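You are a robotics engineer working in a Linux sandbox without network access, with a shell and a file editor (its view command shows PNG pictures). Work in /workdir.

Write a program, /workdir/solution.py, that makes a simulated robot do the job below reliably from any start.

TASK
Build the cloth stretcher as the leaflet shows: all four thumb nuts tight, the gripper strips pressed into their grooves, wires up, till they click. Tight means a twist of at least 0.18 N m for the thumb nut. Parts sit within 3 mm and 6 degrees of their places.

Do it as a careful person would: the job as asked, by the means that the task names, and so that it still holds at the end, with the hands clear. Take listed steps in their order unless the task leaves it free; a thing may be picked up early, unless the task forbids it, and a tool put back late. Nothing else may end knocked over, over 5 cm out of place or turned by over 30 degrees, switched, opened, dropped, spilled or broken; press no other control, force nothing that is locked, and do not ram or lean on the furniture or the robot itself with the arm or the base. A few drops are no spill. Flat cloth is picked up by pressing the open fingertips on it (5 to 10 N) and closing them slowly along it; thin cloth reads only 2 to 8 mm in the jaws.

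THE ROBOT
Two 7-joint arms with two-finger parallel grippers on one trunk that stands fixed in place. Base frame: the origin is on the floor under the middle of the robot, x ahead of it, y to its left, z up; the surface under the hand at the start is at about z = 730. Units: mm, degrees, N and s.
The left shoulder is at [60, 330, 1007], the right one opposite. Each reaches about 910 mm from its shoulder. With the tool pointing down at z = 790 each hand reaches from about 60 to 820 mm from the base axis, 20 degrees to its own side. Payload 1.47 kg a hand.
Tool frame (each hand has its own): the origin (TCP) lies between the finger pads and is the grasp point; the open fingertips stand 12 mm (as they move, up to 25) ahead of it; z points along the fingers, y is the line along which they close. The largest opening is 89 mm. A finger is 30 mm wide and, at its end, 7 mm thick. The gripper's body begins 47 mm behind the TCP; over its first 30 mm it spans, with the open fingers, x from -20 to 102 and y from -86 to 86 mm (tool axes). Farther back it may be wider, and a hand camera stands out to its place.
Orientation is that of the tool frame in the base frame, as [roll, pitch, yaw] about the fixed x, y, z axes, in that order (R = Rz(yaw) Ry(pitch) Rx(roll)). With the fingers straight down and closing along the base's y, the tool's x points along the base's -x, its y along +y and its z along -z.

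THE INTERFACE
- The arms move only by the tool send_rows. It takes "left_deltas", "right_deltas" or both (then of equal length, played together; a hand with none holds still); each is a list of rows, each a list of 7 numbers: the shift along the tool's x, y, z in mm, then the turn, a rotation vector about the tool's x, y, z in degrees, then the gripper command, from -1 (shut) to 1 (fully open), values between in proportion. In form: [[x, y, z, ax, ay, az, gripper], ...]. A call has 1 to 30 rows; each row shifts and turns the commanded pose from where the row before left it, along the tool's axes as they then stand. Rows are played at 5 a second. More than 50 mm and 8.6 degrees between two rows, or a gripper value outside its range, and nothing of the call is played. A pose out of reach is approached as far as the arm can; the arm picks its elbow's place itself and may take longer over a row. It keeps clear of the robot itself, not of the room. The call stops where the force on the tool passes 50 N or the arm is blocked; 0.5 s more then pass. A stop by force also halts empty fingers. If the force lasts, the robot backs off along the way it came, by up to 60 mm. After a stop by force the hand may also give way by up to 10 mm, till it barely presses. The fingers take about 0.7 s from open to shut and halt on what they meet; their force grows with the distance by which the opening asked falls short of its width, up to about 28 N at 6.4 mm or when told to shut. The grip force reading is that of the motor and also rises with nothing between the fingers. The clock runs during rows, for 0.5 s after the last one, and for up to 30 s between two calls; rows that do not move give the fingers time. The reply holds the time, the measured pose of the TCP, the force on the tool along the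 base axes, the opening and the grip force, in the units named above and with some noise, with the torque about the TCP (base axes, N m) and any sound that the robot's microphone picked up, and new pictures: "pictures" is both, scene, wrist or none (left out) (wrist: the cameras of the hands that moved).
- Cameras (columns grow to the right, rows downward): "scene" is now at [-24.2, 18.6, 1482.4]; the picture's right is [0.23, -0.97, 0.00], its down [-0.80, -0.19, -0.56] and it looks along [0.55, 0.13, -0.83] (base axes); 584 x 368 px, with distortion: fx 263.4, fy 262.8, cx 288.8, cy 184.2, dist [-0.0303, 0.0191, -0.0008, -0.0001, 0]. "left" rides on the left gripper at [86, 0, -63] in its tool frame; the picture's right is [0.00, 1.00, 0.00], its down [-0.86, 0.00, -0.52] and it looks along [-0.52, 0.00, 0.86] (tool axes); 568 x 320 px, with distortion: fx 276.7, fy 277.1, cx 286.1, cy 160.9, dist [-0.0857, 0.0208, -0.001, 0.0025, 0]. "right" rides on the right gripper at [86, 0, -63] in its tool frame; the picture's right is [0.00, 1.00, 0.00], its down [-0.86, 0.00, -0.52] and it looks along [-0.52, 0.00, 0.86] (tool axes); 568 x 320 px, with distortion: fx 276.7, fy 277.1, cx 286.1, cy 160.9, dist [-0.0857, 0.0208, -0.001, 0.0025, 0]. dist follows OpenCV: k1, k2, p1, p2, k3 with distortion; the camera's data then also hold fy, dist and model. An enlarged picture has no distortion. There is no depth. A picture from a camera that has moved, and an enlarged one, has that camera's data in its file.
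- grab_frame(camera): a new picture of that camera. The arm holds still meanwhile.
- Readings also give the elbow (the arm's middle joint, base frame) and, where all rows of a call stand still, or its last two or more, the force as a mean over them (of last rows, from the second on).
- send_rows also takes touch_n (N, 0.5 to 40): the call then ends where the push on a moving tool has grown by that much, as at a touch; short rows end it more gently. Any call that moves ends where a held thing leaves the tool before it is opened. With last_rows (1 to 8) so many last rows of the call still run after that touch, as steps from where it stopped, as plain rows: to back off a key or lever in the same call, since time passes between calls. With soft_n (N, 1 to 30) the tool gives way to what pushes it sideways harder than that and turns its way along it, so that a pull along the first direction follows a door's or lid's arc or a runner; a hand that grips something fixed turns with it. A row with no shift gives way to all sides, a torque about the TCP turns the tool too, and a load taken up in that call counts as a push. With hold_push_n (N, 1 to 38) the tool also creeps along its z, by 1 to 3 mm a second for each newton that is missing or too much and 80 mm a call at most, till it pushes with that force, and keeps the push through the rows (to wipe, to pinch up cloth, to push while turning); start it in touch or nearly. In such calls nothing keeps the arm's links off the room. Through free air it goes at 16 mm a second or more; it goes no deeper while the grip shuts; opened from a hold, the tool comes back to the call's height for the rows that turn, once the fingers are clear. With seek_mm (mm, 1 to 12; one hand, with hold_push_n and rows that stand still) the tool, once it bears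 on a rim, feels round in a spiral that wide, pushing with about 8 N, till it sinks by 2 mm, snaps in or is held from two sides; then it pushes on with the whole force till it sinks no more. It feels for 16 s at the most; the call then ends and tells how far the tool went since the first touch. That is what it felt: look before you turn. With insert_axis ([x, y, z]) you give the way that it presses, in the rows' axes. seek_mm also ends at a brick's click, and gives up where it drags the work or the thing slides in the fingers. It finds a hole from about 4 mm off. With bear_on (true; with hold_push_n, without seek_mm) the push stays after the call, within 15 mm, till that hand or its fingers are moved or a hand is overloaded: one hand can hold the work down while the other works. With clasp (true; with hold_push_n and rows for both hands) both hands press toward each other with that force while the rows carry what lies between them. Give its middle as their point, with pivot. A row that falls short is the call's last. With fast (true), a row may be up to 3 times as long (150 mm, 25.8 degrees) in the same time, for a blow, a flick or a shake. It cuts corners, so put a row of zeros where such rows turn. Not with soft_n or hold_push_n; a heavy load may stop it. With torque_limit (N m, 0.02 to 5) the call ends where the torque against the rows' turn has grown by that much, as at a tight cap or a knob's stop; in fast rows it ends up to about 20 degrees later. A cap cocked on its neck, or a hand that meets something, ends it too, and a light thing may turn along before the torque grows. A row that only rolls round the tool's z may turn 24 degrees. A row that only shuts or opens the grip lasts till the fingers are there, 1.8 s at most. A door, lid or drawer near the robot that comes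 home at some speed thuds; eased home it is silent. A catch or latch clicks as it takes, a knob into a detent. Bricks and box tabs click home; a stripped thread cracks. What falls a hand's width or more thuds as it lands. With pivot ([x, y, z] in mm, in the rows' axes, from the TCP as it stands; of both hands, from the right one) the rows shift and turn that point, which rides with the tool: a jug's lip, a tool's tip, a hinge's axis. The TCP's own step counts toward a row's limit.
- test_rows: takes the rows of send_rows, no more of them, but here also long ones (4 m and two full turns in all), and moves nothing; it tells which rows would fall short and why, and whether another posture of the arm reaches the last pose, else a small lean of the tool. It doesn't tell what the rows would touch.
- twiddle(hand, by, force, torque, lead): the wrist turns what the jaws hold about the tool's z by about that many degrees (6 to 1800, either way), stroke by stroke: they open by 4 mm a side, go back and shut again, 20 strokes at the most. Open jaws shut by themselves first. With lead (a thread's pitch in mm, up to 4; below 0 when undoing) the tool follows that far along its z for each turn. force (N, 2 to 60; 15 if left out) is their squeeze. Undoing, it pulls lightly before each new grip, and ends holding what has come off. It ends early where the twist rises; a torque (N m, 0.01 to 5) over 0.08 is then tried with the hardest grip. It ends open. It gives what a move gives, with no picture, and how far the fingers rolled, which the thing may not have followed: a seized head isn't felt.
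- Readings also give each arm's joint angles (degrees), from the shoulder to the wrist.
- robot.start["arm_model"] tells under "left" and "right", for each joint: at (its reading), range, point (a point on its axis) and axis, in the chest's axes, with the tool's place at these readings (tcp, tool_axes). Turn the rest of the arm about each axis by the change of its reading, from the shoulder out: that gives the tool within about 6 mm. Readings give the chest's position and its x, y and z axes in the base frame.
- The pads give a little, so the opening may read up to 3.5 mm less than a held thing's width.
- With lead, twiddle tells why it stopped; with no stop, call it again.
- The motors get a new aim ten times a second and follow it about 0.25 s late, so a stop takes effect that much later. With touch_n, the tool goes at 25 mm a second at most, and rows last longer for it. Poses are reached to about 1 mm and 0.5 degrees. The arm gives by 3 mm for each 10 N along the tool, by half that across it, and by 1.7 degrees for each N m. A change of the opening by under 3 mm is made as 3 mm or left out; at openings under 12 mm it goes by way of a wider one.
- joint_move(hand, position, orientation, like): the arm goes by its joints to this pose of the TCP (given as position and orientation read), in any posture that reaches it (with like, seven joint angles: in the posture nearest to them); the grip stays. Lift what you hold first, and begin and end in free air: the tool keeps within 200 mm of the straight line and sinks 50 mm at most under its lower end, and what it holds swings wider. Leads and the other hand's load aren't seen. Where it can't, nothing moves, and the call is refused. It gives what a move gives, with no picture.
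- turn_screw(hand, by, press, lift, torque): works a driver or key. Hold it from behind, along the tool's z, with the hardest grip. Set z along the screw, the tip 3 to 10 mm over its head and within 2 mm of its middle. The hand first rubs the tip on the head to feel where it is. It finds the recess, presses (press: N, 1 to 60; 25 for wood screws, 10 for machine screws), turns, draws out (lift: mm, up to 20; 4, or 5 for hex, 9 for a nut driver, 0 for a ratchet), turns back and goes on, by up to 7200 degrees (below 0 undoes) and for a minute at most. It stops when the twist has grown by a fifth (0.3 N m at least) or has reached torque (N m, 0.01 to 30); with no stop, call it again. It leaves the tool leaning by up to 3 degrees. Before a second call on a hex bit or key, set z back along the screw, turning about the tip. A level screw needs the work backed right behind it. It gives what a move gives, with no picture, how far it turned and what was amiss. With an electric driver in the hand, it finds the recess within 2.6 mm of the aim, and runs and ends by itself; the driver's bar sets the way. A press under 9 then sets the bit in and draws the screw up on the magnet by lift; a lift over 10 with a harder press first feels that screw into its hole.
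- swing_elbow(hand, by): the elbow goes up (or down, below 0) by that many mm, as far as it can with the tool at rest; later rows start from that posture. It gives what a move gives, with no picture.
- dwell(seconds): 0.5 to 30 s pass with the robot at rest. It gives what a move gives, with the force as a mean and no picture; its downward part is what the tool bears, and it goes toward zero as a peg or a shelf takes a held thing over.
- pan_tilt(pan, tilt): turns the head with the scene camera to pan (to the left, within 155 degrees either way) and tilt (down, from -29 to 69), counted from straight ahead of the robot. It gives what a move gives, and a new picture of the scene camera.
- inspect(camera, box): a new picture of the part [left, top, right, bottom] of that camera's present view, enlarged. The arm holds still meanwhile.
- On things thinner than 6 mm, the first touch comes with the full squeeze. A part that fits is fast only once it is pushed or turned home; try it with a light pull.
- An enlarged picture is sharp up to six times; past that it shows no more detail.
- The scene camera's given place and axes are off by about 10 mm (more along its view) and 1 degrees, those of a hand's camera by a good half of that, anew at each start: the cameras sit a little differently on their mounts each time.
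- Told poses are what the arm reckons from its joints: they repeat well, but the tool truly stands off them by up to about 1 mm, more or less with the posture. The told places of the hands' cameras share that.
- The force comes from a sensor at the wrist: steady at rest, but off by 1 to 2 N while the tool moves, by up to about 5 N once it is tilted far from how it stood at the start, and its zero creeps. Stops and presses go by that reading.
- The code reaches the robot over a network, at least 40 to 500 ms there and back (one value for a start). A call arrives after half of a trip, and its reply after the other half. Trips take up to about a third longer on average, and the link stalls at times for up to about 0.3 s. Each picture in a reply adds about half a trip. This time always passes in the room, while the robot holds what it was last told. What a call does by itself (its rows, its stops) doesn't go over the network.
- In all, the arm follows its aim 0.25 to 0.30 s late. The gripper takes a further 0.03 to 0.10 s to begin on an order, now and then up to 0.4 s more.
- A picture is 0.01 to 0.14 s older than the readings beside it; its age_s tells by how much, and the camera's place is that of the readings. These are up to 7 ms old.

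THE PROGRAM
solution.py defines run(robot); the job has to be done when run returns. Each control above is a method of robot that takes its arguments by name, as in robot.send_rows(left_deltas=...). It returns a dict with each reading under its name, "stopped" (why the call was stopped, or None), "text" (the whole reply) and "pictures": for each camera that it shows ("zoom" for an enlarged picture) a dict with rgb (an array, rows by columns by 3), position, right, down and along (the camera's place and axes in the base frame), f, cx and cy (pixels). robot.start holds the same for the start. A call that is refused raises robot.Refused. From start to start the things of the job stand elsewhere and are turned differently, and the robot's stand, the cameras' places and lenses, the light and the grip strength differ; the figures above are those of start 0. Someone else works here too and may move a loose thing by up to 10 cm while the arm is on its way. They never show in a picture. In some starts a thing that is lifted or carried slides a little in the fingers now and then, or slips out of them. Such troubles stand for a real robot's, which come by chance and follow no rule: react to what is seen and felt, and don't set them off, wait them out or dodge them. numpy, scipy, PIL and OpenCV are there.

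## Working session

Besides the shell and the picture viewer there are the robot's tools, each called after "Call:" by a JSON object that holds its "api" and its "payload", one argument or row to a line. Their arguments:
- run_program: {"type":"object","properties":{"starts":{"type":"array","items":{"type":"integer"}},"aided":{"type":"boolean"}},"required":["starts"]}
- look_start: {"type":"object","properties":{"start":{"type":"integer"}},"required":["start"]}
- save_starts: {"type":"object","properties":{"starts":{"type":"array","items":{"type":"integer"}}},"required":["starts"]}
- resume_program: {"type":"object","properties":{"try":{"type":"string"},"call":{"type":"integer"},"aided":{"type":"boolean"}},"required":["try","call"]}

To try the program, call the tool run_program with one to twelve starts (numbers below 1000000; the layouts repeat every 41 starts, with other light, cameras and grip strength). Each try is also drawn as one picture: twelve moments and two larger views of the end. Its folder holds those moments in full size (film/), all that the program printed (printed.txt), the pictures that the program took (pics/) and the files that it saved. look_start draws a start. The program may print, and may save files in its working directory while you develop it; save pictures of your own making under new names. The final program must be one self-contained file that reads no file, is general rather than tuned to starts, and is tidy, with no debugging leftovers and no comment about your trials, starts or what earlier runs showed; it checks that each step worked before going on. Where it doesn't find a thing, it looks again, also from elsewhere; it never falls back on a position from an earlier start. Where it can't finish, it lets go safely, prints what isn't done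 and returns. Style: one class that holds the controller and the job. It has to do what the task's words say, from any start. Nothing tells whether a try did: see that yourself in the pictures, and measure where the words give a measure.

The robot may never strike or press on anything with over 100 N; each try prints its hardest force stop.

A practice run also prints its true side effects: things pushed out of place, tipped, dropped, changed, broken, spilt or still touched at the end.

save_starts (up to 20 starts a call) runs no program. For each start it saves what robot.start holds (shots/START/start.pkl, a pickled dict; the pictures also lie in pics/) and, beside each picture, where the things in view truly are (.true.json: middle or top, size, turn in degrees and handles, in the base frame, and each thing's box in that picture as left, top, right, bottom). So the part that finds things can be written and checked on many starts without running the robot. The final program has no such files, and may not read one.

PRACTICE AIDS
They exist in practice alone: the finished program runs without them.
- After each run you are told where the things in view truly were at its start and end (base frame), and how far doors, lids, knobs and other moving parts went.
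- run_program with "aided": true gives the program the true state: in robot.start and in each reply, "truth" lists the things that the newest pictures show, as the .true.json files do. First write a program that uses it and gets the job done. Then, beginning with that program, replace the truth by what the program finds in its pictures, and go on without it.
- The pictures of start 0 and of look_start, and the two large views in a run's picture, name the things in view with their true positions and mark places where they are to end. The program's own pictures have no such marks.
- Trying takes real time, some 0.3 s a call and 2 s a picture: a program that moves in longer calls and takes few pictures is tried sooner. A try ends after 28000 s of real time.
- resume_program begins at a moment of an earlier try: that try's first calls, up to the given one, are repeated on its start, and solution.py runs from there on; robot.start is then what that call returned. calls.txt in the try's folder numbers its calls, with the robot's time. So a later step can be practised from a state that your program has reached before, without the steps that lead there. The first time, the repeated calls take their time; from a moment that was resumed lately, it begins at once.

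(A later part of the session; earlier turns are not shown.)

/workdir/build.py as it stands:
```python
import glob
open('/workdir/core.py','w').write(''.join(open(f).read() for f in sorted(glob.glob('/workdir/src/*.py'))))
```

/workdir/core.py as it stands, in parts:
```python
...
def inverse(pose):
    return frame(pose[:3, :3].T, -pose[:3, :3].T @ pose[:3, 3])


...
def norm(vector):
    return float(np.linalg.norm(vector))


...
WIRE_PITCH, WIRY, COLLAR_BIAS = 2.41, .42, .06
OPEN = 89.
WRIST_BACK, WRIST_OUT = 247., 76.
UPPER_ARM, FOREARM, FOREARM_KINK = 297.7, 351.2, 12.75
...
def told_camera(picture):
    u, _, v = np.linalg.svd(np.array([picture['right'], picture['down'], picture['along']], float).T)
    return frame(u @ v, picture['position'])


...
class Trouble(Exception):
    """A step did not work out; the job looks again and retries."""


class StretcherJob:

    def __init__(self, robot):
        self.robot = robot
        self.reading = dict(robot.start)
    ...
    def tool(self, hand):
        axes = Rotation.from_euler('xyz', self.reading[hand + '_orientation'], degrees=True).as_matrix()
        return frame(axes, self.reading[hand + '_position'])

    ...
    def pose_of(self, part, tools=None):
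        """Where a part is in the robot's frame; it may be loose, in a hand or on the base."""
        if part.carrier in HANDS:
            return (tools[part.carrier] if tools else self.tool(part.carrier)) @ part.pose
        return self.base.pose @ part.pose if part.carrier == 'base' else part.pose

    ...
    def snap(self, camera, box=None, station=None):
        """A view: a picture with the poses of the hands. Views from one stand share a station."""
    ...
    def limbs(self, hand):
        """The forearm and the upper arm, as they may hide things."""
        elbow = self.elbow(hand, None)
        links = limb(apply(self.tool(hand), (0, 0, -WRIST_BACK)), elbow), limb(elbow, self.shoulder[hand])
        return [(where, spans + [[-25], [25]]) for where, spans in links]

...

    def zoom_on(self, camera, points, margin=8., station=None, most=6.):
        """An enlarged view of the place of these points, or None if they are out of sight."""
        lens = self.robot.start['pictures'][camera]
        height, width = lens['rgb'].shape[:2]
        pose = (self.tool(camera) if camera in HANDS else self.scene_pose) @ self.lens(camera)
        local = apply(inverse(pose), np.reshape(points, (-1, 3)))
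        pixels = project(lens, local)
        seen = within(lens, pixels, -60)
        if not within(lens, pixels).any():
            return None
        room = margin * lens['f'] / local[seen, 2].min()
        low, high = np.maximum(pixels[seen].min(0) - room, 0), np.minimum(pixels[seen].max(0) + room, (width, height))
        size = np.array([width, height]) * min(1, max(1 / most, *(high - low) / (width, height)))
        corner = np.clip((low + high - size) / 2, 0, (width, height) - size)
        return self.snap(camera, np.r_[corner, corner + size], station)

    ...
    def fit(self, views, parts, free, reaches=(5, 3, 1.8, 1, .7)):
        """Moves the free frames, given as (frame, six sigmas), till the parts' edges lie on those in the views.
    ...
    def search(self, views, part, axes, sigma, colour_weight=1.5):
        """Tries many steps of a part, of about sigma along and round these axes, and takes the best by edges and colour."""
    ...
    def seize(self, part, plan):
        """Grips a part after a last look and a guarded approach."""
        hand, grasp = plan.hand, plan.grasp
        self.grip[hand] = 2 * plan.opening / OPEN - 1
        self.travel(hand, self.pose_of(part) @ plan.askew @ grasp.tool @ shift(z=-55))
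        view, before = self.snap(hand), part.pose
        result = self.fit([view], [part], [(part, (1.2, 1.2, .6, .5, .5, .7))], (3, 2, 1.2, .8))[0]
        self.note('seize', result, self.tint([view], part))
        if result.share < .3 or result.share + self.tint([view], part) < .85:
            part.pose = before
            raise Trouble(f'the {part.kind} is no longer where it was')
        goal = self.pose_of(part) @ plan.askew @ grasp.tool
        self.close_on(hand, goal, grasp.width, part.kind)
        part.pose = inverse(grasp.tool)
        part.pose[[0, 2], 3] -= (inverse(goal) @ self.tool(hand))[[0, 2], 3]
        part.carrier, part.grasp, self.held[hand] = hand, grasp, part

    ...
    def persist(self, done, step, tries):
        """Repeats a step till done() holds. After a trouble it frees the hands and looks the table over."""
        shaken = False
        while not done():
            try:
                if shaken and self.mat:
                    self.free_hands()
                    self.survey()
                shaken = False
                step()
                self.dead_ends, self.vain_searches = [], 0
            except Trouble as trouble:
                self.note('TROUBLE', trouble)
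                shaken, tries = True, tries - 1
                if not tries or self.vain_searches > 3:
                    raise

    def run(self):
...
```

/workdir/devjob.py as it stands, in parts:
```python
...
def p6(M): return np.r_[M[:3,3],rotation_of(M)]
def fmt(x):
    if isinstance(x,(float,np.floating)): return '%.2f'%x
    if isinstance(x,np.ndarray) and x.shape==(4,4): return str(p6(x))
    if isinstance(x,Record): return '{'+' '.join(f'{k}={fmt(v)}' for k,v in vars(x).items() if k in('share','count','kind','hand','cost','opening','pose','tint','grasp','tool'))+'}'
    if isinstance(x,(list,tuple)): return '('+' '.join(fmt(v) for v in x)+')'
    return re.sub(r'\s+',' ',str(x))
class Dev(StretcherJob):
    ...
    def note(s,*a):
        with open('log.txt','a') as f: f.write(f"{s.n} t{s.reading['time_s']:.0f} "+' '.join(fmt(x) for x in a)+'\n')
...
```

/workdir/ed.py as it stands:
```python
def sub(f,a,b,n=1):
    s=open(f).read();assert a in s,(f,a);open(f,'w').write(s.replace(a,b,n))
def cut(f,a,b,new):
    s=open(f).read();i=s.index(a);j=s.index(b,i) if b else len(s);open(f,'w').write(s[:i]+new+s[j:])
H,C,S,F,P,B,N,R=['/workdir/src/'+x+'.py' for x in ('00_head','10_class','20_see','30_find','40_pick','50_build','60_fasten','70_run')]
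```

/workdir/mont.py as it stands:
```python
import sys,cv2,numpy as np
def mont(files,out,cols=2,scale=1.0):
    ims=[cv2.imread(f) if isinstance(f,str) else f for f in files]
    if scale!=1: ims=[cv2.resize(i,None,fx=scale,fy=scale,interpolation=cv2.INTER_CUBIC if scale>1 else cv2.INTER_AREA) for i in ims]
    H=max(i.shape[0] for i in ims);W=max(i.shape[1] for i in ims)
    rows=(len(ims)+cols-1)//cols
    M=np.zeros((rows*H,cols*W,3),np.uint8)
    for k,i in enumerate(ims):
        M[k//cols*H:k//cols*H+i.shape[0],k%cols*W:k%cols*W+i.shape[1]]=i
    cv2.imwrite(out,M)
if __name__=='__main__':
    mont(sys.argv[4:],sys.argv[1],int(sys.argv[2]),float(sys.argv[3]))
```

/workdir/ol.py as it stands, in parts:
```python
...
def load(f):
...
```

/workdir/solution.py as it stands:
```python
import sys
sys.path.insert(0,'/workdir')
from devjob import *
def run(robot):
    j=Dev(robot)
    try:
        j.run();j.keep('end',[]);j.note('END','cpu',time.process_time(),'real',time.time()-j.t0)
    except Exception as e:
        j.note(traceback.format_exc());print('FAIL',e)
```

```bash
cd /workdir && cat devjob.py | head -80; cat sq.py; ls runs | tail -15; cat runs/041_start126/calls.txt | head -20; grep -n "brace is no longer" -B6 -A3 runs/041_start126/log.txt | cut -c1-220 | head -70
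```

```text
"""Development wrapper: logs, overlays and checkpoints."""
import glob,sys,os,time,pickle,re,traceback
sys.path.insert(0,'/workdir')
import core
from core import *
np.set_printoptions(precision=2,suppress=True,linewidth=190)
def p6(M): return np.r_[M[:3,3],rotation_of(M)]
def fmt(x):
    if isinstance(x,(float,np.floating)): return '%.2f'%x
    if isinstance(x,np.ndarray) and x.shape==(4,4): return str(p6(x))
    if isinstance(x,Record): return '{'+' '.join(f'{k}={fmt(v)}' for k,v in vars(x).items() if k in('share','count','kind','hand','cost','opening','pose','tint','grasp','tool'))+'}'
    if isinstance(x,(list,tuple)): return '('+' '.join(fmt(v) for v in x)+')'
    return re.sub(r'\s+',' ',str(x))
class Dev(StretcherJob):
    def __init__(s,robot):
        super().__init__(robot);s.n=0;s.t0=time.time();s.pics=0
    def note(s,*a):
        with open('log.txt','a') as f: f.write(f"{s.n} t{s.reading['time_s']:.0f} "+' '.join(fmt(x) for x in a)+'\n')
    def call(s,c,**a):
        s.n+=1;r=super().call(c,**a)
        t=r.get('text','')
        extra=[l for l in t.split('\n') if not re.match(r'(time_s|left_|right_|chest|head pan|picture|left joints|right joints|$)',l)]
        if c not in('grab_frame','inspect','pan_tilt') and (extra or r.get('stopped')):
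            s.note('  >',c,{k:v for k,v in a.items() if 'deltas' not in k and k!='orientation'},' | '.join(extra)[:400])
        return r
    def overlay(s,tag,views,parts):
        os.makedirs('ov',exist_ok=True)
        for k,v in enumerate(views):
            im=np.ascontiguousarray(v.picture['rgb'][...,::-1])
            for p in parts:
                P,_,cam=s.visible(v,p,s.bystanders(parts))
                for u in project(v.picture,apply(inverse(cam),P)): cv2.circle(im,tuple(int(a) for a in u*16),14,(0,0,255) if p.carrier in HANDS else(0,255,0),-1,cv2.LINE_AA,4)
            cv2.putText(im,f'{s.n} {tag}',(3,14),0,.5,(0,255,255),1);cv2.imwrite(f'ov/{s.n:04d}_{tag}_{k}.jpg',im,[cv2.IMWRITE_JPEG_QUALITY,92])
    def keep(s,tag,views):
        os.makedirs('st',exist_ok=True)
        V=[Record(**{k:({} if k=='cache' else x) for k,x in vars(v).items()}) for v in views]
        st={k:v for k,v in vars(s).items() if k not in('robot','lastviews','lastsnap')};st['reading']={k:v for k,v in s.reading.items() if k not in('pictures','truth')}
        pickle.dump((st,V,s.robot.start if tag=='stock' else None),open(f'st/{s.n:04d}_{tag}.pkl','wb'))
    def restore(s,f):
        st=pickle.load(open(f,'rb'))[0];st['reading'].update({k:v for k,v in s.robot.start.items() if k!='pictures'});vars(s).update(st)
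        s.robot.start['pictures']=pickle.load(open(sorted(glob.glob('/workdir/runs/*_start%s/st/*stock.pkl'%re.search(r'_start(\d+)',f)[1]))[0],'rb'))[2]['pictures']
        for p in s.parts+[s.mat]: p.shape=SHAPES[p.kind]
        for x in s.fixtures:
            if x.boxes.shape==LEAFLET.shape and np.allclose(x.boxes,LEAFLET): x.boxes=LEAFLET
    def take_stock(s,wide,views):
        s.keep('stock',[wide]+views);t=time.process_time();super().take_stock(wide,views)
        s.note('stock',time.process_time()-t,*[f"{p.kind[:2]}{np.round(apply(p.pose,p.shape.middle)[:2]).astype(int)}{p.score:.2f}{'e'*p.examined}" for p in s.loose()],len(s.fixtures));s.overlay('stock',views,s.loose())
    def pin_down(s,views,rough):
        s.rough=rough;p=super().pin_down(views,rough);s.note('identify',p,p.fit,'tilt',angle_between(p.pose[:3,2],UP));s.overlay('id',views,[p])
        s.keep('id',views)
        return p
    def take(s,part,plan):
        s.note('take',part.kind,plan.hand,plan.grasp,plan.opening,float(plan.cost),p6(plan.askew)[3:].round());super().take(part,plan);s.note('taken w',s.width(plan.hand))
    def feel(s,hand,view):
        p=s.held[hand];b=p.pose;s.keep('feel',[view]);super().feel(hand,view);s.note('feel',s.fit([view],[p],[],(.5,))[0],'moved',np.r_[(p.pose-b)[:3,3],rotation_of(p.pose@inverse(b))]);s.overlay('feel',[view],[p])
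    def locate_base(s,views,frames,without=None):
        b=s.base.pose;s.keep('base',views);s.lastviews=views
        try: super().locate_base(views,frames,without)
        except Trouble:
            s.overlay('basefail',views,s.built());raise
    def sight(s,hand,part,place):
        b,p=s.base.pose,part.pose;r=super().sight(hand,part,place);V=s.lastviews;del s.lastviews
        s.note('sight',r,'part',np.r_[(part.pose-p)[:3,3],rotation_of(part.pose@inverse(p))],'base',p6(inverse(b)@s.base.pose)[[0,1,5]],'ends',s.ends(part,place),'tilt',*[rotation_of(c.pose@inverse(c.place))[0] for c in s.built() if c.kind=='cheek'],'sh',*[f'{r.share:.2f}' for r in s.fit(V,s.built(),[],(.7,))])
        s.overlay('sight',V,s.built()+[p for p in s.held.values() if p]);return r
    def follow(s,hand,rows,stopped,in_air):
        t=s.aim[hand]
        for r in rows: t=t@shift(*r[:3])@turn(*r[3:6])
        if not stopped:
            with open('res.txt','a') as f: f.write(' '.join('%.2f'%x for x in np.r_[s.n,bool(in_air),(s.tool(hand)-t)[:3,3],rotation_of(s.tool(hand)@inverse(t)),s.load(hand)])+'\n')
        super().follow(hand,rows,stopped,in_air)
    def travel(s,hand,goal,optional=False):
        try: super().travel(hand,goal,optional)
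        except Trouble:
            s.failed=hand,goal;s.keep('travel',[]);raise
        with open('joints.txt','a') as f: f.write(f"{s.n} {hand} {np.array(s.reading[hand+'_joint angles'])} {s.reading[hand+'_elbow'][2]} {s.polar(hand,goal)} {norm(s.elbow(hand,None)-s.elbow(hand,s.tool(hand))):.0f} {np.array(s.wrist_bend(hand,goal))}\n")
    def unwind(s,hand):
        s.note('UNWIND',hand,s.reading[hand+'_joint angles']);super().unwind(hand)
    def watch(s,hand,part,place):
        super().watch(hand,part,place);s.note('watch',s.polar(OTHER[hand],s.tool(OTHER[hand])))
    def put_down(s,hand,pose):
"""summary with routine items squeezed out"""
import subprocess,sys,re
t=subprocess.run(['python','sm.py',sys.argv[1]],capture_output=True,text=True).stdout
t=re.sub(r' TIGHTEN \.\d\dz\S+ tw\d+ \.\d\dz\S+ tw\d+T \.\d\dz\S+',' T',t)
t=re.sub(r' PRESS( \.\d\dz\S+)? P:snap',' P',t);t=re.sub(r' \((t?o?o?l|l) went since[^)]*\)','',t)
t=re.sub(r' \.[89]\dz-?\d\.\d| \.00z-?\d\.\d','',t);t=re.sub(r' U(?= )','',t)
t=t.replace('cross rail','cr').replace('side rail','sr').replace('  ',' ').replace('runs/','').replace('the ','')
t=re.sub(r'((?: \| [^|]*?!![^|]*)) ?(?:\1)+',r'\1 (rep)',t)
print(t)
038_start90
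039_start24
040_start90
041_start106
041_start124
041_start125
041_start126
041_start127
041_start128
041_start129
041_start130
041_start131
041_start132
041_start133
041_start172
1 1.1 s send_rows
2 5.1 s joint_move
3 6.0 s send_rows
4 7.5 s send_rows
5 11.5 s joint_move
6 12.5 s send_rows
7 13.8 s pan_tilt
8 14.2 s grab_frame
9 15.4 s inspect
10 16.3 s grab_frame
11 20.6 s send_rows
12 21.8 s send_rows
13 22.0 s inspect
14 24.9 s send_rows
15 25.1 s inspect
16 28.0 s send_rows
17 28.2 s inspect
18 31.0 s send_rows
19 31.2 s inspect
20 35.3 s send_rows
97-248 t522 take brace left {tool=[ -9.82 -26.57  18.   -88.56  18.82 -18.82] cost=2.04} 43.00 4.21 [0. 0. 0.]
98-250 t530 seize {share=1.00 count=96} 0.99
99-255 t538 feel {share=0.88 count=50} moved [-0.02 0.04 0.06 -0.04 -0.01 0.08]
100-255 t538 taken w 36.00
101-257 t543 feel {share=0.77 count=50} moved [ 0. 0.01 -0.04 0. 0.01 -0. ]
102-259 t546 seize {share=0.26 count=53} 0.90
103:259 t546 TROUBLE the brace is no longer where it was
104-261 t548 feel {share=0.76 count=50} moved [-0.01 0. -0.02 0. 0.01 -0. ]
105-262 t551 way_down cpu 0.33
106-262 t551 way_down cpu 0.32
--
130-305 t653 UNWIND right (4.10 -44.40 -44.20 134.30 -29.40 82.10 28.90)
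131-310 t660 seize {share=1.00 count=93} 0.99
132-315 t668 feel {share=0.98 count=64} moved [ 0.04 -0.06 0.1 0.02 0.02 -0.04]
133-315 t668 taken w 36.00
134-317 t674 feel {share=0.98 count=64} moved [-0.08 -0.01 0.05 0.03 -0.01 -0.04]
135-319 t678 seize {share=0.27 count=55} 0.84
136:319 t678 TROUBLE the brace is no longer where it was
137-321 t679 feel {share=0.97 count=64} moved [-0.03 0.02 0.05 0.01 0. -0.01]
138-322 t683 way_down cpu 0.31
139-322 t683 way_down cpu 0.32
--
159-409 t858 take brace left {tool=[   9.82   23.57   18.    -24.24 -114.04  114.04] cost=1.64} 43.00 3.91 [0. 0. 0.]
160-411 t865 seize {share=1.00 count=94} 0.99
161-416 t873 feel {share=0.92 count=48} moved [ 0.21 -0.02 0.09 -0.01 0.01 0.01]
162-416 t873 taken w 36.00
163-418 t878 feel {share=0.92 count=48} moved [-0.1 0.01 0.04 -0.02 -0.02 0.03]
164-420 t882 seize {share=0.23 count=51} 0.91
165:420 t882 TROUBLE the brace is no longer where it was
166-422 t883 feel {share=0.90 count=48} moved [-0.01 0. 0.05 -0.01 -0.01 0.02]
167-423 t887 way_down cpu 0.33
168-423 t887 way_down cpu 0.32
--
185-486 t1023 take brace left {tool=[  14.2    26.95   18.    -34.65 -106.65  106.65] cost=3.34} 43.00 5.66 [0. 0. 0.]
186-488 t1030 seize {share=0.99 count=97} 0.99
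187-493 t1038 feel {share=0.97 count=66} moved [ 0.24 -0.07 0.11 0.04 0.05 -0.06]
188-493 t1038 taken w 36.00
189-495 t1044 feel {share=0.95 count=66} moved [-0.09 0. 0.01 0.04 -0.01 -0.05]
190-497 t1048 seize {share=0.10 count=56} 0.90
191:497 t1048 TROUBLE the brace is no longer where it was
192-499 t1050 feel {share=0.95 count=66} moved [-0.08 0.03 0.01 0.03 0. -0.02]
193-500 t1054 way_down cpu 0.32
194-500 t1054 way_down cpu 0.32
--
211-566 t1200 take brace left {tool=[  14.2    26.95   18.    -34.65 -106.65  106.65] cost=3.34} 43.00 5.74 [0. 0. 0.]
212-568 t1207 seize {share=1.00 count=96} 0.98
213-573 t1214 feel {share=1.00 count=66} moved [ 0.1 0.04 0.08 -0.03 0.02 0.06]
214-573 t1214 taken w 36.00
215-575 t1220 feel {share=0.97 count=66} moved [-0.23 0.04 0.01 -0.01 -0.05 0.02]
216-577 t1224 seize {share=0.21 count=55} 0.89
217:577 t1224 TROUBLE the brace is no longer where it was
218-579 t1225 feel {share=0.93 count=66} moved [-0.02 0.02 0.03 0.01 0. -0. ]
219-580 t1229 way_down cpu 0.31
220-580 t1229 way_down cpu 0.31
```

```bash
cd /workdir && ls runs/041_start126/pics | sed -n 1,400p | grep -E "^(25[0-9]|31[5-9]|49[0-9])" ; grep -n -E "TROUBLE|take |identify" runs/041_start126/log.txt | cut -c1-200 | sed -n 1,70p
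```

```text
5:50 t87 identify {kind=strip pose=[ 738.83 -407.01  734.65    0.      0.     42.26] tint=0.99} {share=0.92 count=205} tilt 0.00
6:54 t92 identify {kind=nut pose=[ 574.53 -331.33  737.3     3.64   -3.71   -0.21] tint=0.85} {share=0.92 count=162} tilt 5.20
7:58 t99 identify {kind=nut pose=[ 556.52 -413.98  741.16   87.34    9.99   -4.94] tint=0.82} {share=0.92 count=207} tilt 87.88
10:66 t115 identify {kind=brace pose=[651.68 211.77 737.96   1.28   0.03  -0.05] tint=0.98} {share=0.77 count=440} tilt 1.28
13:66 t115 take brace left {tool=[ -0.     0.    39.89 180.     0.     0.  ] cost=0.00} 30.00 0.25 [0. 0. 0.]
22:85 t166 identify {kind=strip pose=[ 485.28 -130.61  734.76    0.     -0.     98.24] tint=0.94} {share=0.81 count=204} tilt 0.00
25:85 t166 take strip right {tool=[ 40.     0.    31.89 180.     0.    -0.  ] cost=0.79} 30.00 0.79 [0. 0. 0.]
33:103 t203 identify {kind=nut pose=[459.33 -30.26 730.23  -3.13   0.52  -0.28] tint=1.00} {share=0.94 count=151} tilt 3.18
36:103 t203 take nut right {tool=[  -0.18   -1.08   26.8  -176.87   -0.44   -0.81] cost=0.00} 40.00 0.71 [0. 0. 0.]
46:120 t235 identify {kind=cheek pose=[ 651.21 -138.74  735.2     0.     -0.     -0.23] tint=0.99} {share=0.76 count=549} tilt 0.00
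47:120 t235 take cheek right {tool=[-26.    0.   59.9 180.   -0.    0. ] cost=0.33} 32.00 1.12 [0. 0. 0.]
59:154 t307 identify {kind=nut pose=[ 824.21 -119.93  737.26   -6.07   27.6   176.19] tint=0.87} {share=0.83 count=154} tilt 18.23
62:158 t314 identify {kind=cheek pose=[ 651.6  -193.5   734.86   -0.      0.      0.17] tint=0.99} {share=0.82 count=562} tilt 0.00
63:158 t314 take cheek right {tool=[-31.18  -0.    62.68 179.01  -0.    18.82] cost=0.99} 32.00 1.48 [0. 0. 0.]
80:200 t397 identify {kind=brace pose=[654.7  223.32 734.26  -0.     0.    -0.13] tint=0.99} {share=0.88 count=440} tilt 0.00
81:200 t397 take brace left {tool=[ -0.     0.    39.89 180.     0.     0.  ] cost=0.00} 30.00 0.95 [0. 0. 0.]
86:208 t411 TROUBLE the brace slipped out of the fingers
89:239 t482 identify {kind=brace pose=[656.15 201.62 742.61 -89.7    8.56  -8.55] tint=0.89} {share=0.91 count=356} tilt 90.00
91:243 t492 identify {kind=nut pose=[ 823.25 -116.49  734.64    0.      0.      0.31] tint=0.82} {share=0.91 count=154} tilt 0.00
94:248 t522 identify {kind=brace pose=[656.52 201.43 742.71 -89.7    8.55  -8.54] tint=0.99} {share=0.92 count=441} tilt 90.00
97:248 t522 take brace left {tool=[ -9.82 -26.57  18.   -88.56  18.82 -18.82] cost=2.04} 43.00 4.21 [0. 0. 0.]
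103:259 t546 TROUBLE the brace is no longer where it was
113:287 t594 identify {kind=nut pose=[ 823.42 -116.31  734.53    0.      0.    176.46] tint=0.86} {share=0.90 count=154} tilt 0.00
116:287 t594 take nut right {tool=[   2.35    2.66   31.93   60.01 -133.08   19.5 ] cost=2.94} 40.00 3.87 [0. 0. 0.]
126:304 t643 identify {kind=brace pose=[657.2  200.83 742.89 -89.7    8.62  -8.61] tint=0.91} {share=0.88 count=353} tilt 90.00
129:304 t643 take brace left {tool=[-14.2  -23.95  18.   -86.76  28.19 -28.19] cost=2.94} 43.00 5.21 [0. 0. 0.]
136:319 t678 TROUBLE the brace is no longer where it was
148:372 t759 identify {kind=nut pose=[ 556.19 -414.88  741.9    91.51    3.5     2.57] tint=1.00} {share=0.93 count=167} tilt 91.57
152:404 t843 identify {kind=brace pose=[654.33 201.1  742.39  11.5  121.62 121.62] tint=0.93} {share=0.98 count=378} tilt 90.00
156:409 t858 identify {kind=brace pose=[654.82 200.59 742.66  11.51 121.6  121.61] tint=0.98} {share=0.92 count=441} tilt 90.00
159:409 t858 take brace left {tool=[   9.82   23.57   18.    -24.24 -114.04  114.04] cost=1.64} 43.00 3.91 [0. 0. 0.]
165:420 t882 TROUBLE the brace is no longer where it was
177:478 t1004 identify {kind=brace pose=[653.97 200.28 742.49  11.11 121.83 121.83] tint=0.84} {share=0.98 count=383} tilt 90.00
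182:486 t1023 identify {kind=brace pose=[654.56 199.88 742.66  11.12 121.82 121.82] tint=0.99} {share=0.92 count=437} tilt 90.00
185:486 t1023 take brace left {tool=[  14.2    26.95   18.    -34.65 -106.65  106.65] cost=3.34} 43.00 5.66 [0. 0. 0.]
191:497 t1048 TROUBLE the brace is no longer where it was
203:558 t1181 identify {kind=brace pose=[653.89 199.2  742.5   11.26 121.74 121.74] tint=0.92} {share=0.99 count=373} tilt 90.00
208:566 t1200 identify {kind=brace pose=[654.48 198.74 742.7   11.29 121.72 121.73] tint=0.99} {share=0.93 count=441} tilt 90.00
211:566 t1200 take brace left {tool=[  14.2    26.95   18.    -34.65 -106.65  106.65] cost=3.34} 43.00 5.74 [0. 0. 0.]
217:577 t1224 TROUBLE the brace is no longer where it was
229:637 t1352 identify {kind=brace pose=[654.74 197.91 742.7   11.18 121.79 121.79] tint=0.87} {share=0.93 count=365} tilt 90.00
234:645 t1370 identify {kind=brace pose=[655.47 198.63 742.57  11.17 121.79 121.79] tint=0.99} {share=0.80 count=429} tilt 90.00
237:645 t1370 take brace left {tool=[  99.98   21.95   18.    -12.71  120.95 -120.95] cost=6.10} 43.00 7.61 [0. 0. 0.]
252:679 t1437 identify {kind=brace pose=[502.49  13.03 737.88   1.32   0.91  90.18] tint=0.98} {share=0.88 count=397} tilt 1.44
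253:679 t1437 take brace left {tool=[ -0.    -0.    39.89   0.   180.     0.  ] cost=0.00} 30.00 0.79 [0. 0. 0.]
273:732 t1527 identify {kind=cross rail pose=[697.68 368.82 734.58  -0.     0.    89.93] tint=0.98} {share=0.82 count=612} tilt 0.00
274:732 t1527 take cross rail left {tool=[ -0.    -0.    27.15   0.   180.     0.  ] cost=0.00} 50.00 0.35 [0. 0. 0.]
297:783 t1615 identify {kind=cross rail pose=[799.26 417.21 734.85   0.    -0.    64.06] tint=0.99} {share=0.98 count=608} tilt 0.00
298:783 t1615 take cross rail left {tool=[-30.02   0.    29.95 179.01  -0.    18.82] cost=0.97} 50.00 1.93 [0. 0. 0.]
311:816 t1666 identify {kind=side rail pose=[529.37 390.65 734.9    0.    -0.    88.33] tint=1.00} {share=0.78 count=534} tilt 0.00
312:816 t1666 take side rail left {tool=[ -0.     0.    27.15 180.     0.     0.  ] cost=0.00} 50.00 0.36 [0. 0. 0.]
327:852 t1745 identify {kind=side rail pose=[623.28 370.89 734.59   0.    -0.    89.99] tint=1.00} {share=0.82 count=542} tilt 0.00
328:852 t1745 take side rail left {tool=[ -0.     0.    27.15 180.     0.    -0.  ] cost=0.00} 50.00 0.60 [0. 0. 0.]
344:891 t1805 identify {kind=nut pose=[ 627.4  -135.45  734.55    0.      0.      0.15] tint=0.89} {share=0.95 count=151} tilt 0.00
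345:891 t1805 take nut right {tool=[  -0.      0.     27.25 -127.11  127.45   -0.  ] cost=0.00} 40.00 0.94 [0. 0. 0.]
366:931 t2000 identify {kind=nut pose=[ 553.83 -257.78  738.19    3.75   -5.5   -89.89] tint=0.87} {share=0.96 count=161} tilt 5.99
369:931 t2000 take nut left {tool=[   0.93    3.25   30.62 -147.51  -85.84  -25.33] cost=1.64} 40.00 1.73 [0. 0. 0.]
377:949 t2038 identify {kind=nut pose=[552.8  191.68 737.41  -0.54  -2.47   0.47] tint=0.93} {share=0.95 count=152} tilt 2.52
378:949 t2038 take nut left {tool=[   0.86   -0.19   26.9  -126.28 -125.25    2.12] cost=0.00} 40.00 0.96 [0. 0. 0.]
417:1018 t2289 identify {kind=nut pose=[ 573.6  -332.87  737.16    0.85   -2.08    0.03] tint=0.93} {share=0.95 count=151} tilt 2.25
418:1018 t2289 take nut right {tool=[   0.72    0.3    26.94  108.21 -141.12   -0.92] cost=0.00} 40.00 0.75 [0. 0. 0.]
439:1058 t2482 identify {kind=nut pose=[ 556.18 -414.4   741.31   88.43    7.66   -0.13] tint=0.91} {share=0.94 count=177} tilt 88.76
442:1058 t2482 take nut right {tool=[ -2.3   26.1   11.12 100.48 -92.02  49.83] cost=4.14} 40.00 4.14 [0. 0. 0.]
450:1075 t2514 identify {kind=nut pose=[546.08 237.4  737.06  -3.46   2.87   0.36] tint=0.86} {share=0.95 count=152} tilt 4.49
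451:1075 t2514 take nut left {tool=[  -0.99   -1.18   26.6  -154.7   -88.67   -6.56] cost=0.00} 40.00 0.57 [0. 0. 0.]
479:1126 t2732 identify {kind=strip pose=[ 504.53 -211.57  734.54   -0.     -0.     89.94] tint=0.97} {share=0.87 count=207} tilt 0.00
480:1126 t2732 take strip right {tool=[  0.    -0.    31.89   0.   180.     0.  ] cost=0.00} 30.00 0.36 [0. 0. 0.]
499:1168 t2802 identify {kind=strip pose=[ 739.02 -247.71  734.84   -0.      0.     -0.13] tint=0.95} {share=0.85 count=204} tilt 0.00
500:1168 t2802 take strip right {tool=[ -0.     0.    31.89 180.     0.     0.  ] cost=0.00} 30.00 0.96 [0. 0. 0.]
519:1208 t2867 identify {kind=strip pose=[ 739.59 -297.86  734.64   -0.      0.     -0.04] tint=0.98} {share=0.84 count=181} tilt 0.00
```

```bash
cd /workdir && ls runs/041_start126/pics | head -8; ls runs/041_start126/pics | wc -l; sed -n '255,262p;495,498p' runs/041_start126/calls.txt; ls runs/041_start126/ov | grep -E "^02(5|6)"; ls runs/041_start126/st | grep -E "^02(5|6)"
```

```text
000_left.json
000_left.png
000_right.json
000_right.png
000_scene.json
000_scene.png
009_scene.json
009_scene.png
1084
255 538.2 s grab_frame
256 543.0 s send_rows
257 543.3 s grab_frame
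258 546.3 s send_rows
259 546.6 s grab_frame
260 547.9 s send_rows
261 548.2 s grab_frame
262 551.2 s send_rows
495 1076.1 s grab_frame
496 1077.5 s send_rows
497 1079.5 s send_rows
498 1080.8 s send_rows
0255_feel_0.jpg
0257_feel_0.jpg
0259_seize_0.jpg
0261_feel_0.jpg
0264_feel_0.jpg
0266_feel_0.jpg
0255_feel.pkl
0257_feel.pkl
0261_feel.pkl
0264_feel.pkl
0266_feel.pkl
```

```bash
cd /workdir && ls runs/041_start126/ov | grep seize | tr '\n' ' '; python mont.py /tmp/a.png 2 1.5 runs/041_start126/ov/0259_seize_0.jpg runs/041_start126/ov/0319_seize_0.jpg runs/041_start126/ov/0420_seize_0.jpg runs/041_start126/ov/0497_seize_0.jpg
```

```text
0259_seize_0.jpg 0319_seize_0.jpg 0420_seize_0.jpg 0497_seize_0.jpg 0577_seize_0.jpg 
```

View /tmp/a.png

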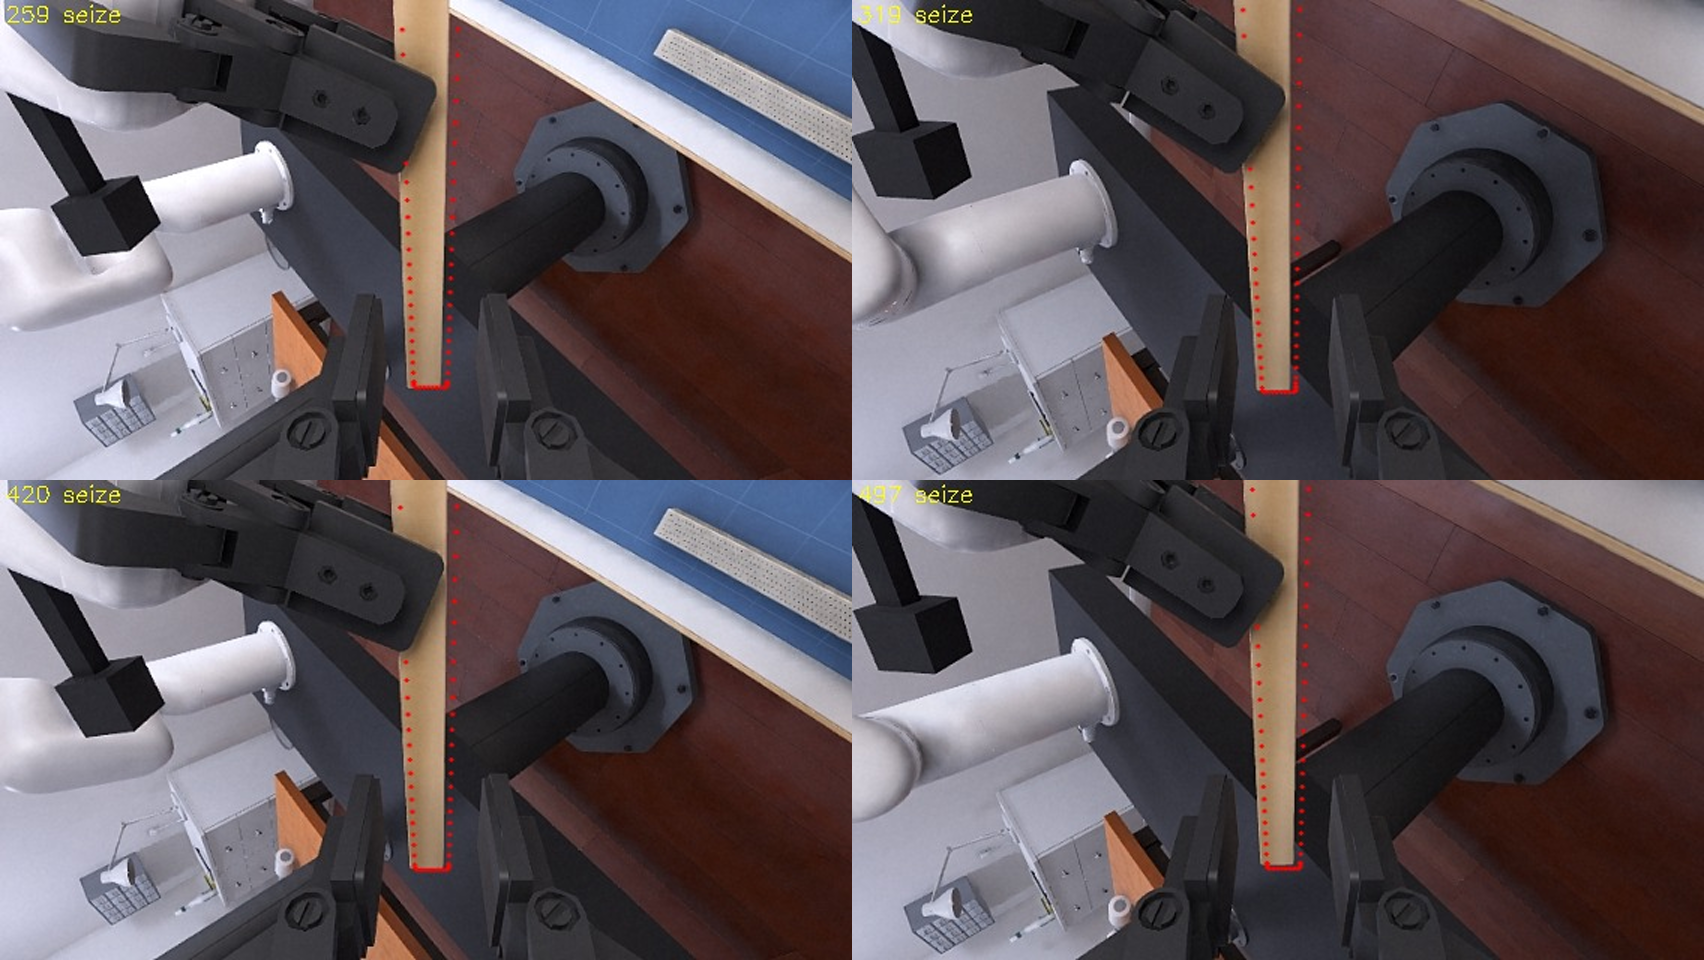

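```bash
cd /workdir && cat t27.py | head -30; ls runs/041_start126/pics | grep -E "^(2[5-9]|3[0-9])[0-9]_right.json" | tr '\n' ' '; cat runs/041_start126/pics/$(ls runs/041_start126/pics | grep -E "^2[5-9][0-9]_right.json" | head -1)
```

```text
from ol import *
import multiprocessing as mp
def getid(run,n):
    j,V=load(f'runs/{run}/st/{n:04d}_id.pkl');j.note=lambda*a:0
    rough=getattr(j,'rough',None)
    if rough is None:
        kind=[r for r in pickle.load(open('/tmp/rows.pkl','rb')) if r[0]==run and r[1]==n][0][2]
        sp=j.spot[0] if isinstance(j.spot,tuple) else j.spot
        rough=j.new_part(kind,sp@shift(*-SHAPES[kind].middle))
    rough.shape=SHAPES[rough.kind]
    for v in V: v.station.pose=np.eye(4)
    return j,V,rough
def show(j,V,p,size=380):
    mid=apply(p.pose,p.shape.middle)
    return [crop(j,v,[p],mid,half=max(30,p.shape.size[0]*.58),size=size) for v in V]
def one(c):
    run,n=c;j,V,rough=getid(run,n);t=time.process_time();p=j.pin_down(V,rough)
    ims=show(j,V,p);cv2.putText(ims[0],f'{run[4:]} {n} {p.kind} {p.fit.share:.2f}',(3,14),0,.5,(0,255,255),1)
    return f"{run} {n} {p.kind} {fmt(p.pose)} sh{p.fit.share:.2f} ti{p.tint:.2f} n{p.fit.count} rk{p.rank:.2f} {time.process_time()-t:.0f}s",ims
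if __name__=='__main__':
    cv2.setNumThreads(1);A=sys.argv[1:];C=[(a.split(':')[0].replace('_','_start'),int(a.split(':')[1])) for a in A];ims=[]
    with mp.Pool(2) as P:
        for r,im in P.imap(one,C): print(r,flush=True);ims+=im
    sheet(ims,4,'/tmp/a.png')
263_right.json 294_right.json 326_right.json 331_right.json 333_right.json 357_right.json {"position": [438.3, 39.1, 1094.0], "right": [0.1915, 0.9726, 0.132], "down": [0.7962, -0.2326, 0.5585], "along": [0.5739, -0.0018, -0.8189], "f": 276.7, "cx": 286.1, "cy": 160.9, "fy": 277.1, "dist": [-0.0857, 0.0208, -0.001, 0.0025, 0], "model": "radial", "age_s": 0.034}
```

```bash
cd /workdir && cat > t51.py <<'E'
from ol import *
import json
from PIL import Image
R='runs/041_start126'
files=sorted(glob.glob(R+'/pics/*_right.json'),key=lambda f:int(os.path.basename(f).split('_')[0]))
for n in (257,317,418,495,575):
    j,V=load(f'{R}/st/{n:04d}_feel.pkl');j.note=lambda*a:0
    part=j.held['left'];P=j.pose_of(part)
    f=min((f for f in files if n<int(os.path.basename(f).split('_')[0])<n*1.08+5 and 'dist' in json.load(open(f))),key=lambda f:norm(np.array(json.load(open(f))['position'])-P[:3,3]))
    pic=json.load(open(f));pic['rgb']=np.array(Image.open(f[:-5]+'.png').convert('RGB'))
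    tools={h:j.tool(h) for h in HANDS};stand=tools['right']=told_camera(pic)@inverse(j.told_mount['right'])
    v=Record(picture=pic,camera='right',stand=stand,tools=tools,limbs=j.limbs('left'),cache={},widths={'left':36,'right':30},station=Record(pose=np.eye(4),kind='error'))
    b=part.pose
    r0=j.fit([v],[part],[(part,(1.2,1.2,.6,.5,.5,.7))],(3,2,1.2,.8))[0];part.pose=b
    j.search([v],part,np.eye(3),(2,2,2,.5,.5,.5))
    r=j.fit([v],[part],[(part,(1.2,1.2,.6,.5,.5,.7))],(3,2,1.2,.8))[0]
    print(f,fmt(r0),fmt(r),p6(inverse(b)@part.pose))
E
python t51.py
```

```text
runs/041_start126/pics/263_right.json {share=0.00 count=0} {share=0.00 count=0} [0. 0. 0. 0. 0. 0.]
runs/041_start126/pics/333_right.json {share=0.00 count=0} {share=0.00 count=0} [0. 0. 0. 0. 0. 0.]
runs/041_start126/pics/423_right.json {share=0.00 count=0} {share=0.00 count=0} [0. 0. 0. 0. 0. 0.]
runs/041_start126/pics/498_right.json {share=0.22 count=38} {share=0.24 count=39} [-0.67 -0.53 -0.02 -0.02 -0.   -0.06]
runs/041_start126/pics/625_right.json {share=0.20 count=56} {share=1.00 count=55} [ 0.94  3.25 -0.84 -0.1  -0.02  0.16]
```

```bash
cd /workdir && sed -i 's/if n<int(os.path.basename(f).split(._.)\[0\])<n\*1.08+5/if n<int(os.path.basename(f).split("_")[0])<n+60/' t51.py && python t51.py
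```

```text
runs/041_start126/pics/294_right.json {share=0.26 count=54} {share=1.00 count=52} [ 0.11 -2.47 -0.72  0.08 -0.04 -0.47]
runs/041_start126/pics/357_right.json {share=0.26 count=55} {share=1.00 count=58} [-0.21 -2.91 -1.01  0.19  0.1   0.  ]
runs/041_start126/pics/463_right.json {share=0.20 count=51} {share=1.00 count=51} [ 1.06  2.37 -0.9  -0.18 -0.06  0.07]
runs/041_start126/pics/542_right.json {share=0.15 count=56} {share=1.00 count=55} [ 0.65  3.04 -1.35 -0.24 -0.24 -0.16]
runs/041_start126/pics/625_right.json {share=0.20 count=56} {share=1.00 count=55} [ 0.94  3.25 -0.84 -0.1  -0.02  0.16]
```

```bash
cd /workdir && cat > e29.py <<'E'
from ed import *
sub(P,"""        view, before = self.snap(hand), part.pose
        result = self.fit([view]""","""        view, before = self.snap(hand), part.pose
        if part.carrier:
            self.search([view], part, np.eye(3), (2, 2, 2, .5, .5, .5))
        result = self.fit([view]""")
sub(P,'"""Grips a part after a last look and a guarded approach."""','"""Grips a part, loose or in the other hand, after a last look and a guarded approach."""')
sub(S,"margin=8., station=None, most=6.):","margin=8., station=None):")
sub(S,"max(1 / most, *","max(1 / SHARPEST_ZOOM, *")
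sub(H,"OPEN = 89.\n","OPEN, SHARPEST_ZOOM = 89., 6.\n")
sub(R,"""            except Trouble as trouble:
                self.note('TROUBLE', trouble)
                shaken, tries = True, tries - 1
                if not tries or self.vain_searches > 3:
                    raise
""","""            except MISHAPS as trouble:
                self.note('TROUBLE', trouble)
                shaken, tries = True, tries - 1
                if not tries or self.vain_searches > 3:
                    raise
                print(f'Trying again: {trouble}.')
""")
sub(R,"""        except Trouble as trouble:
            print(f'Stopped""","""        except MISHAPS as trouble:
            print(f'Stopped""")
sub(R,"""            except Trouble as trouble:
                print(f'While""","""            except MISHAPS as trouble:
                print(f'While""")
sub(C,'''    """A step did not work out; the job looks again and retries."""

''','''    """A step did not work out; the job looks again and retries."""


# Pictures that no model can be fitted to end a step in the same way.
MISHAPS = Trouble, ValueError, cv2.error

''')
E
python e29.py && python build.py && cat > final.py <<'E'
import re,sys,ast
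s=open('/workdir/core.py').read()
s=''.join(l for l in s.splitlines(True) if 'self.note(' not in l)
ast.parse(s)
open(sys.argv[1] if len(sys.argv)>1 else '/workdir/solution.py','w').write(s)
E
python final.py /tmp/fin.py && cat > lint.py <<'E'
import ast,sys,re,builtins,collections
src=open(sys.argv[1]).read();t=ast.parse(src)
words=collections.Counter(re.findall(r'[A-Za-z_]\w*',src))
for n in ast.walk(t):
    if isinstance(n,(ast.FunctionDef,ast.ClassDef)) and words[n.name]<2: print('unused def',n.name)
for n in t.body:
    if isinstance(n,ast.Assign):
        for x in ast.walk(n.targets[0]):
            if isinstance(x,ast.Name) and words[x.id]<2: print('unused const',x.id)
    if isinstance(n,(ast.Import,ast.ImportFrom)):
        for a in n.names:
            if words[a.asname or a.name]<2: print('unused import',a.name)
glob={x.id for n in t.body if isinstance(n,ast.Assign) for x in ast.walk(n.targets[0]) if isinstance(x,ast.Name)}|{n.name for n in t.body if isinstance(n,(ast.FunctionDef,ast.ClassDef))}|{a.asname or a.name for n in t.body if isinstance(n,(ast.Import,ast.ImportFrom)) for a in n.names}
funcs=[n for n in t.body if isinstance(n,ast.FunctionDef)]+[m for n in t.body if isinstance(n,ast.ClassDef) for m in n.body if isinstance(m,ast.FunctionDef)]
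methods={f.name for f in funcs}
for f in funcs:
    st={x.id for x in ast.walk(f) if isinstance(x,ast.Name) and isinstance(x.ctx,ast.Store)}|{x.arg for x in ast.walk(f) if isinstance(x,ast.arg)}|{x.name for x in ast.walk(f) if isinstance(x,(ast.FunctionDef,ast.ExceptHandler)) and x.name and x is not f}
    ld={x.id for x in ast.walk(f) if isinstance(x,ast.Name) and isinstance(x.ctx,ast.Load)}
    for u in st-ld-{'_'}: print('unused local',f.name,u)
    for u in ld-st-glob-set(dir(builtins)): print('undefined',f.name,u)
    for u in st&(glob|set(dir(builtins))): print('shadows',f.name,u)
sets={x.attr for x in ast.walk(t) if isinstance(x,ast.Attribute) and isinstance(x.ctx,ast.Store)}|{k.arg for x in ast.walk(t) if isinstance(x,ast.Call) and getattr(x.func,'id','')=='Record' for k in x.keywords}
gets={x.attr for x in ast.walk(t) if isinstance(x,ast.Attribute) and isinstance(x.ctx,ast.Load)}
print('attrs never read',sets-gets)
print('self attrs unknown',{x.attr for x in ast.walk(t) if isinstance(x,ast.Attribute) and getattr(x.value,'id','')=='self'}-sets-methods)
L=src.split('\n');print(len(L),'lines; longest',max(map(len,L)),'; over 140:',sum(len(l)>140 for l in L),'over 150',sum(len(l)>150 for l in L))
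E
python lint.py /tmp/fin.py; grep -n "#" /tmp/fin.py | cut -c1-170
```

```text
unused def __init__
shadows silhouette corners
shadows bar_matches inside
shadows route corners
unused local fingertip_poses self
attrs never read set()
self attrs unknown set()
2249 lines; longest 155 ; over 140: 20 over 150 4
24:# ---------------------------------------------------------------- geometry
164:# ---------------------------------------------------------------- the kit and the gripper
222:# The leaflet in a frame at the middle of its foot: its bulk, and spots on it with and without a drawing.
228:# The leaflet's steps: each kind of part with its places in the base's frame, whose x runs along the slots.
241:# How each kind is held: spots along it and heights of the fingertips over its underside. How it goes in: its slope, and as heights
242:# over its place, where it enters, meets the rim that sets its ends, is levelled and may be let go. Last, the kinds that take it.
314:# ---------------------------------------------------------------- pictures
395:# Pictures that no model can be fitted to end a step in the same way.
426:    # ------------------------------------------------------------ readings and rows
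500:    # ------------------------------------------------------------ reach and clearance
579:    # ------------------------------------------------------------ travel
699:    # ------------------------------------------------------------ taking pictures
783:    # ------------------------------------------------------------ fitting models to pictures
916:    # ------------------------------------------------------------ finding things
1455:    # ------------------------------------------------------------ planning grasps
1613:    # ------------------------------------------------------------ taking up and putting down
1856:    # ------------------------------------------------------------ making room
1931:    # ------------------------------------------------------------ building
2115:    # ------------------------------------------------------------ fastening
2170:    # ------------------------------------------------------------ the job
```

```bash
cd /workdir && awk 'length>140{print FILENAME":"FNR": "$0}' src/*.py
```

```text
src/00_head.py:185:     return Record(size=np.array(size, float), colour=colour, solid=solid, bulk=bulk, rings=rings, posts=posts, filling=filling[inside(filling, solid)],
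src/00_head.py:213:         rings=[(0, 13.8, 12.3, 1, True), (0, 3.3, 12.3, -1, True), (0, 0, 9.2, -1, True), (0, 13.2, 3.3, 1, False), (0, .8, 3.3, -1, False)],
src/20_see.py:179:         return (before - after) * cv2.filter2D(colour, -1, np.r_[np.ones(half), 0, -np.ones(half)][None] / half, borderType=cv2.BORDER_REPLICATE)
src/30_find.py:46:         match, headings = max((bar_matches(image, *scale * shape.size[:2] - (4, 3), pitch) for scale in scales), key=lambda maps: maps[0].max())
src/30_find.py:57:         """Four maps of a view: a kind's colour, patches of it that no known part explains, and unexplained edges with their angle doubled."""
src/30_find.py:61:         alike = [(self.pose_of(part), part.shape.bulk + [[-1], [1]]) for part in self.built() if part.shape.colour in LOOK_ALIKES[shape.colour]]
src/30_find.py:116:             states += spread * (chance.normal(0, (7, 7, 7, 50, 5, 5), states.shape) + ways * chance.normal(0, shape.size[0] / 8, (len(states), 1)))
src/30_find.py:118:         return [Spot(frame(Rotation.from_euler('xyz', states[k, 3:] * (kind != 'nut'), degrees=True).as_matrix(), states[k, :3]), match[k], True)
src/30_find.py:147:             values += list(colour[self.in_sight(view, camera, points, [(self.pose_of(other, view.tools), other.shape.solid) for other in others])])
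src/30_find.py:246:                 for (_, _, width, height, area), (column, row) in zip(stats, middles) if area > 35 and 6 < min(width, height) <= max(width, height) < 24]
src/30_find.py:295:                     shares.append(ramp(2 * ripple(WIRE_PITCH) / (ripple(.7 * WIRE_PITCH) + ripple(1.66 * WIRE_PITCH)), 1.3, 2.2)[shown].mean())
src/30_find.py:400:             part.rank += .4 * ramp(part.wired, .35, .9) - .2 - .3 * (max(left or 0, right or 0) > max(part.wired, WIRY)) - .1 * (part.pose[2, 2] < -.5)
src/30_find.py:492:         middles = sorted((apply(self.mat.pose, (x, y, 0)) for y in (-600, -320, -30, 300, 520) for x in (-110, 170)), key=lambda point: norm(point - last))
src/40_pick.py:23:         for spot, (rank, height), lean in itertools.product(hold.spots + ends, enumerate(heights + shallow), range(-steepest, steepest + 1, 12)):
src/40_pick.py:139:         """One of the plans and a pose on a free spot to lay the part down in: upright and such that good(pose), or handy to turn further."""
src/40_pick.py:148:         options = [(plan, rest, turning_grasps(rest) if rest[2, 2] < .8 else None) for _, plan, rest in sorted(options, key=lambda option: option[0])]
src/40_pick.py:334:                 options.append((min((plan.cost for plan in plans), default=far / 20) + distance / 40, len(options), step, tall and angle % 180 > 0))
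src/40_pick.py:338:             touches = [(cost + k / 2 + sum(self.effort(hand, shift(*share * step) @ pose, 0, things) for share, things in stages), hand, pose)
src/50_build.py:6:         return all(min(norm(self.wrist(hand, pose @ place @ shift(z=50) @ FINGERS_DOWN)) for hand in HANDS) < limit for place in PLACES['nut'])
src/50_build.py:226:             self.note('insert', attempt, self.ends(part, place)[:, 2].mean(), self.ends(part, place), self.rims(part.kind, place)[:, :2], self.load(hand), move)
src/60_fasten.py:5:         """Turns a nut down its stud till the twist rises, and checks that it bears on the rail. One that spins there is not on its thread."""
```

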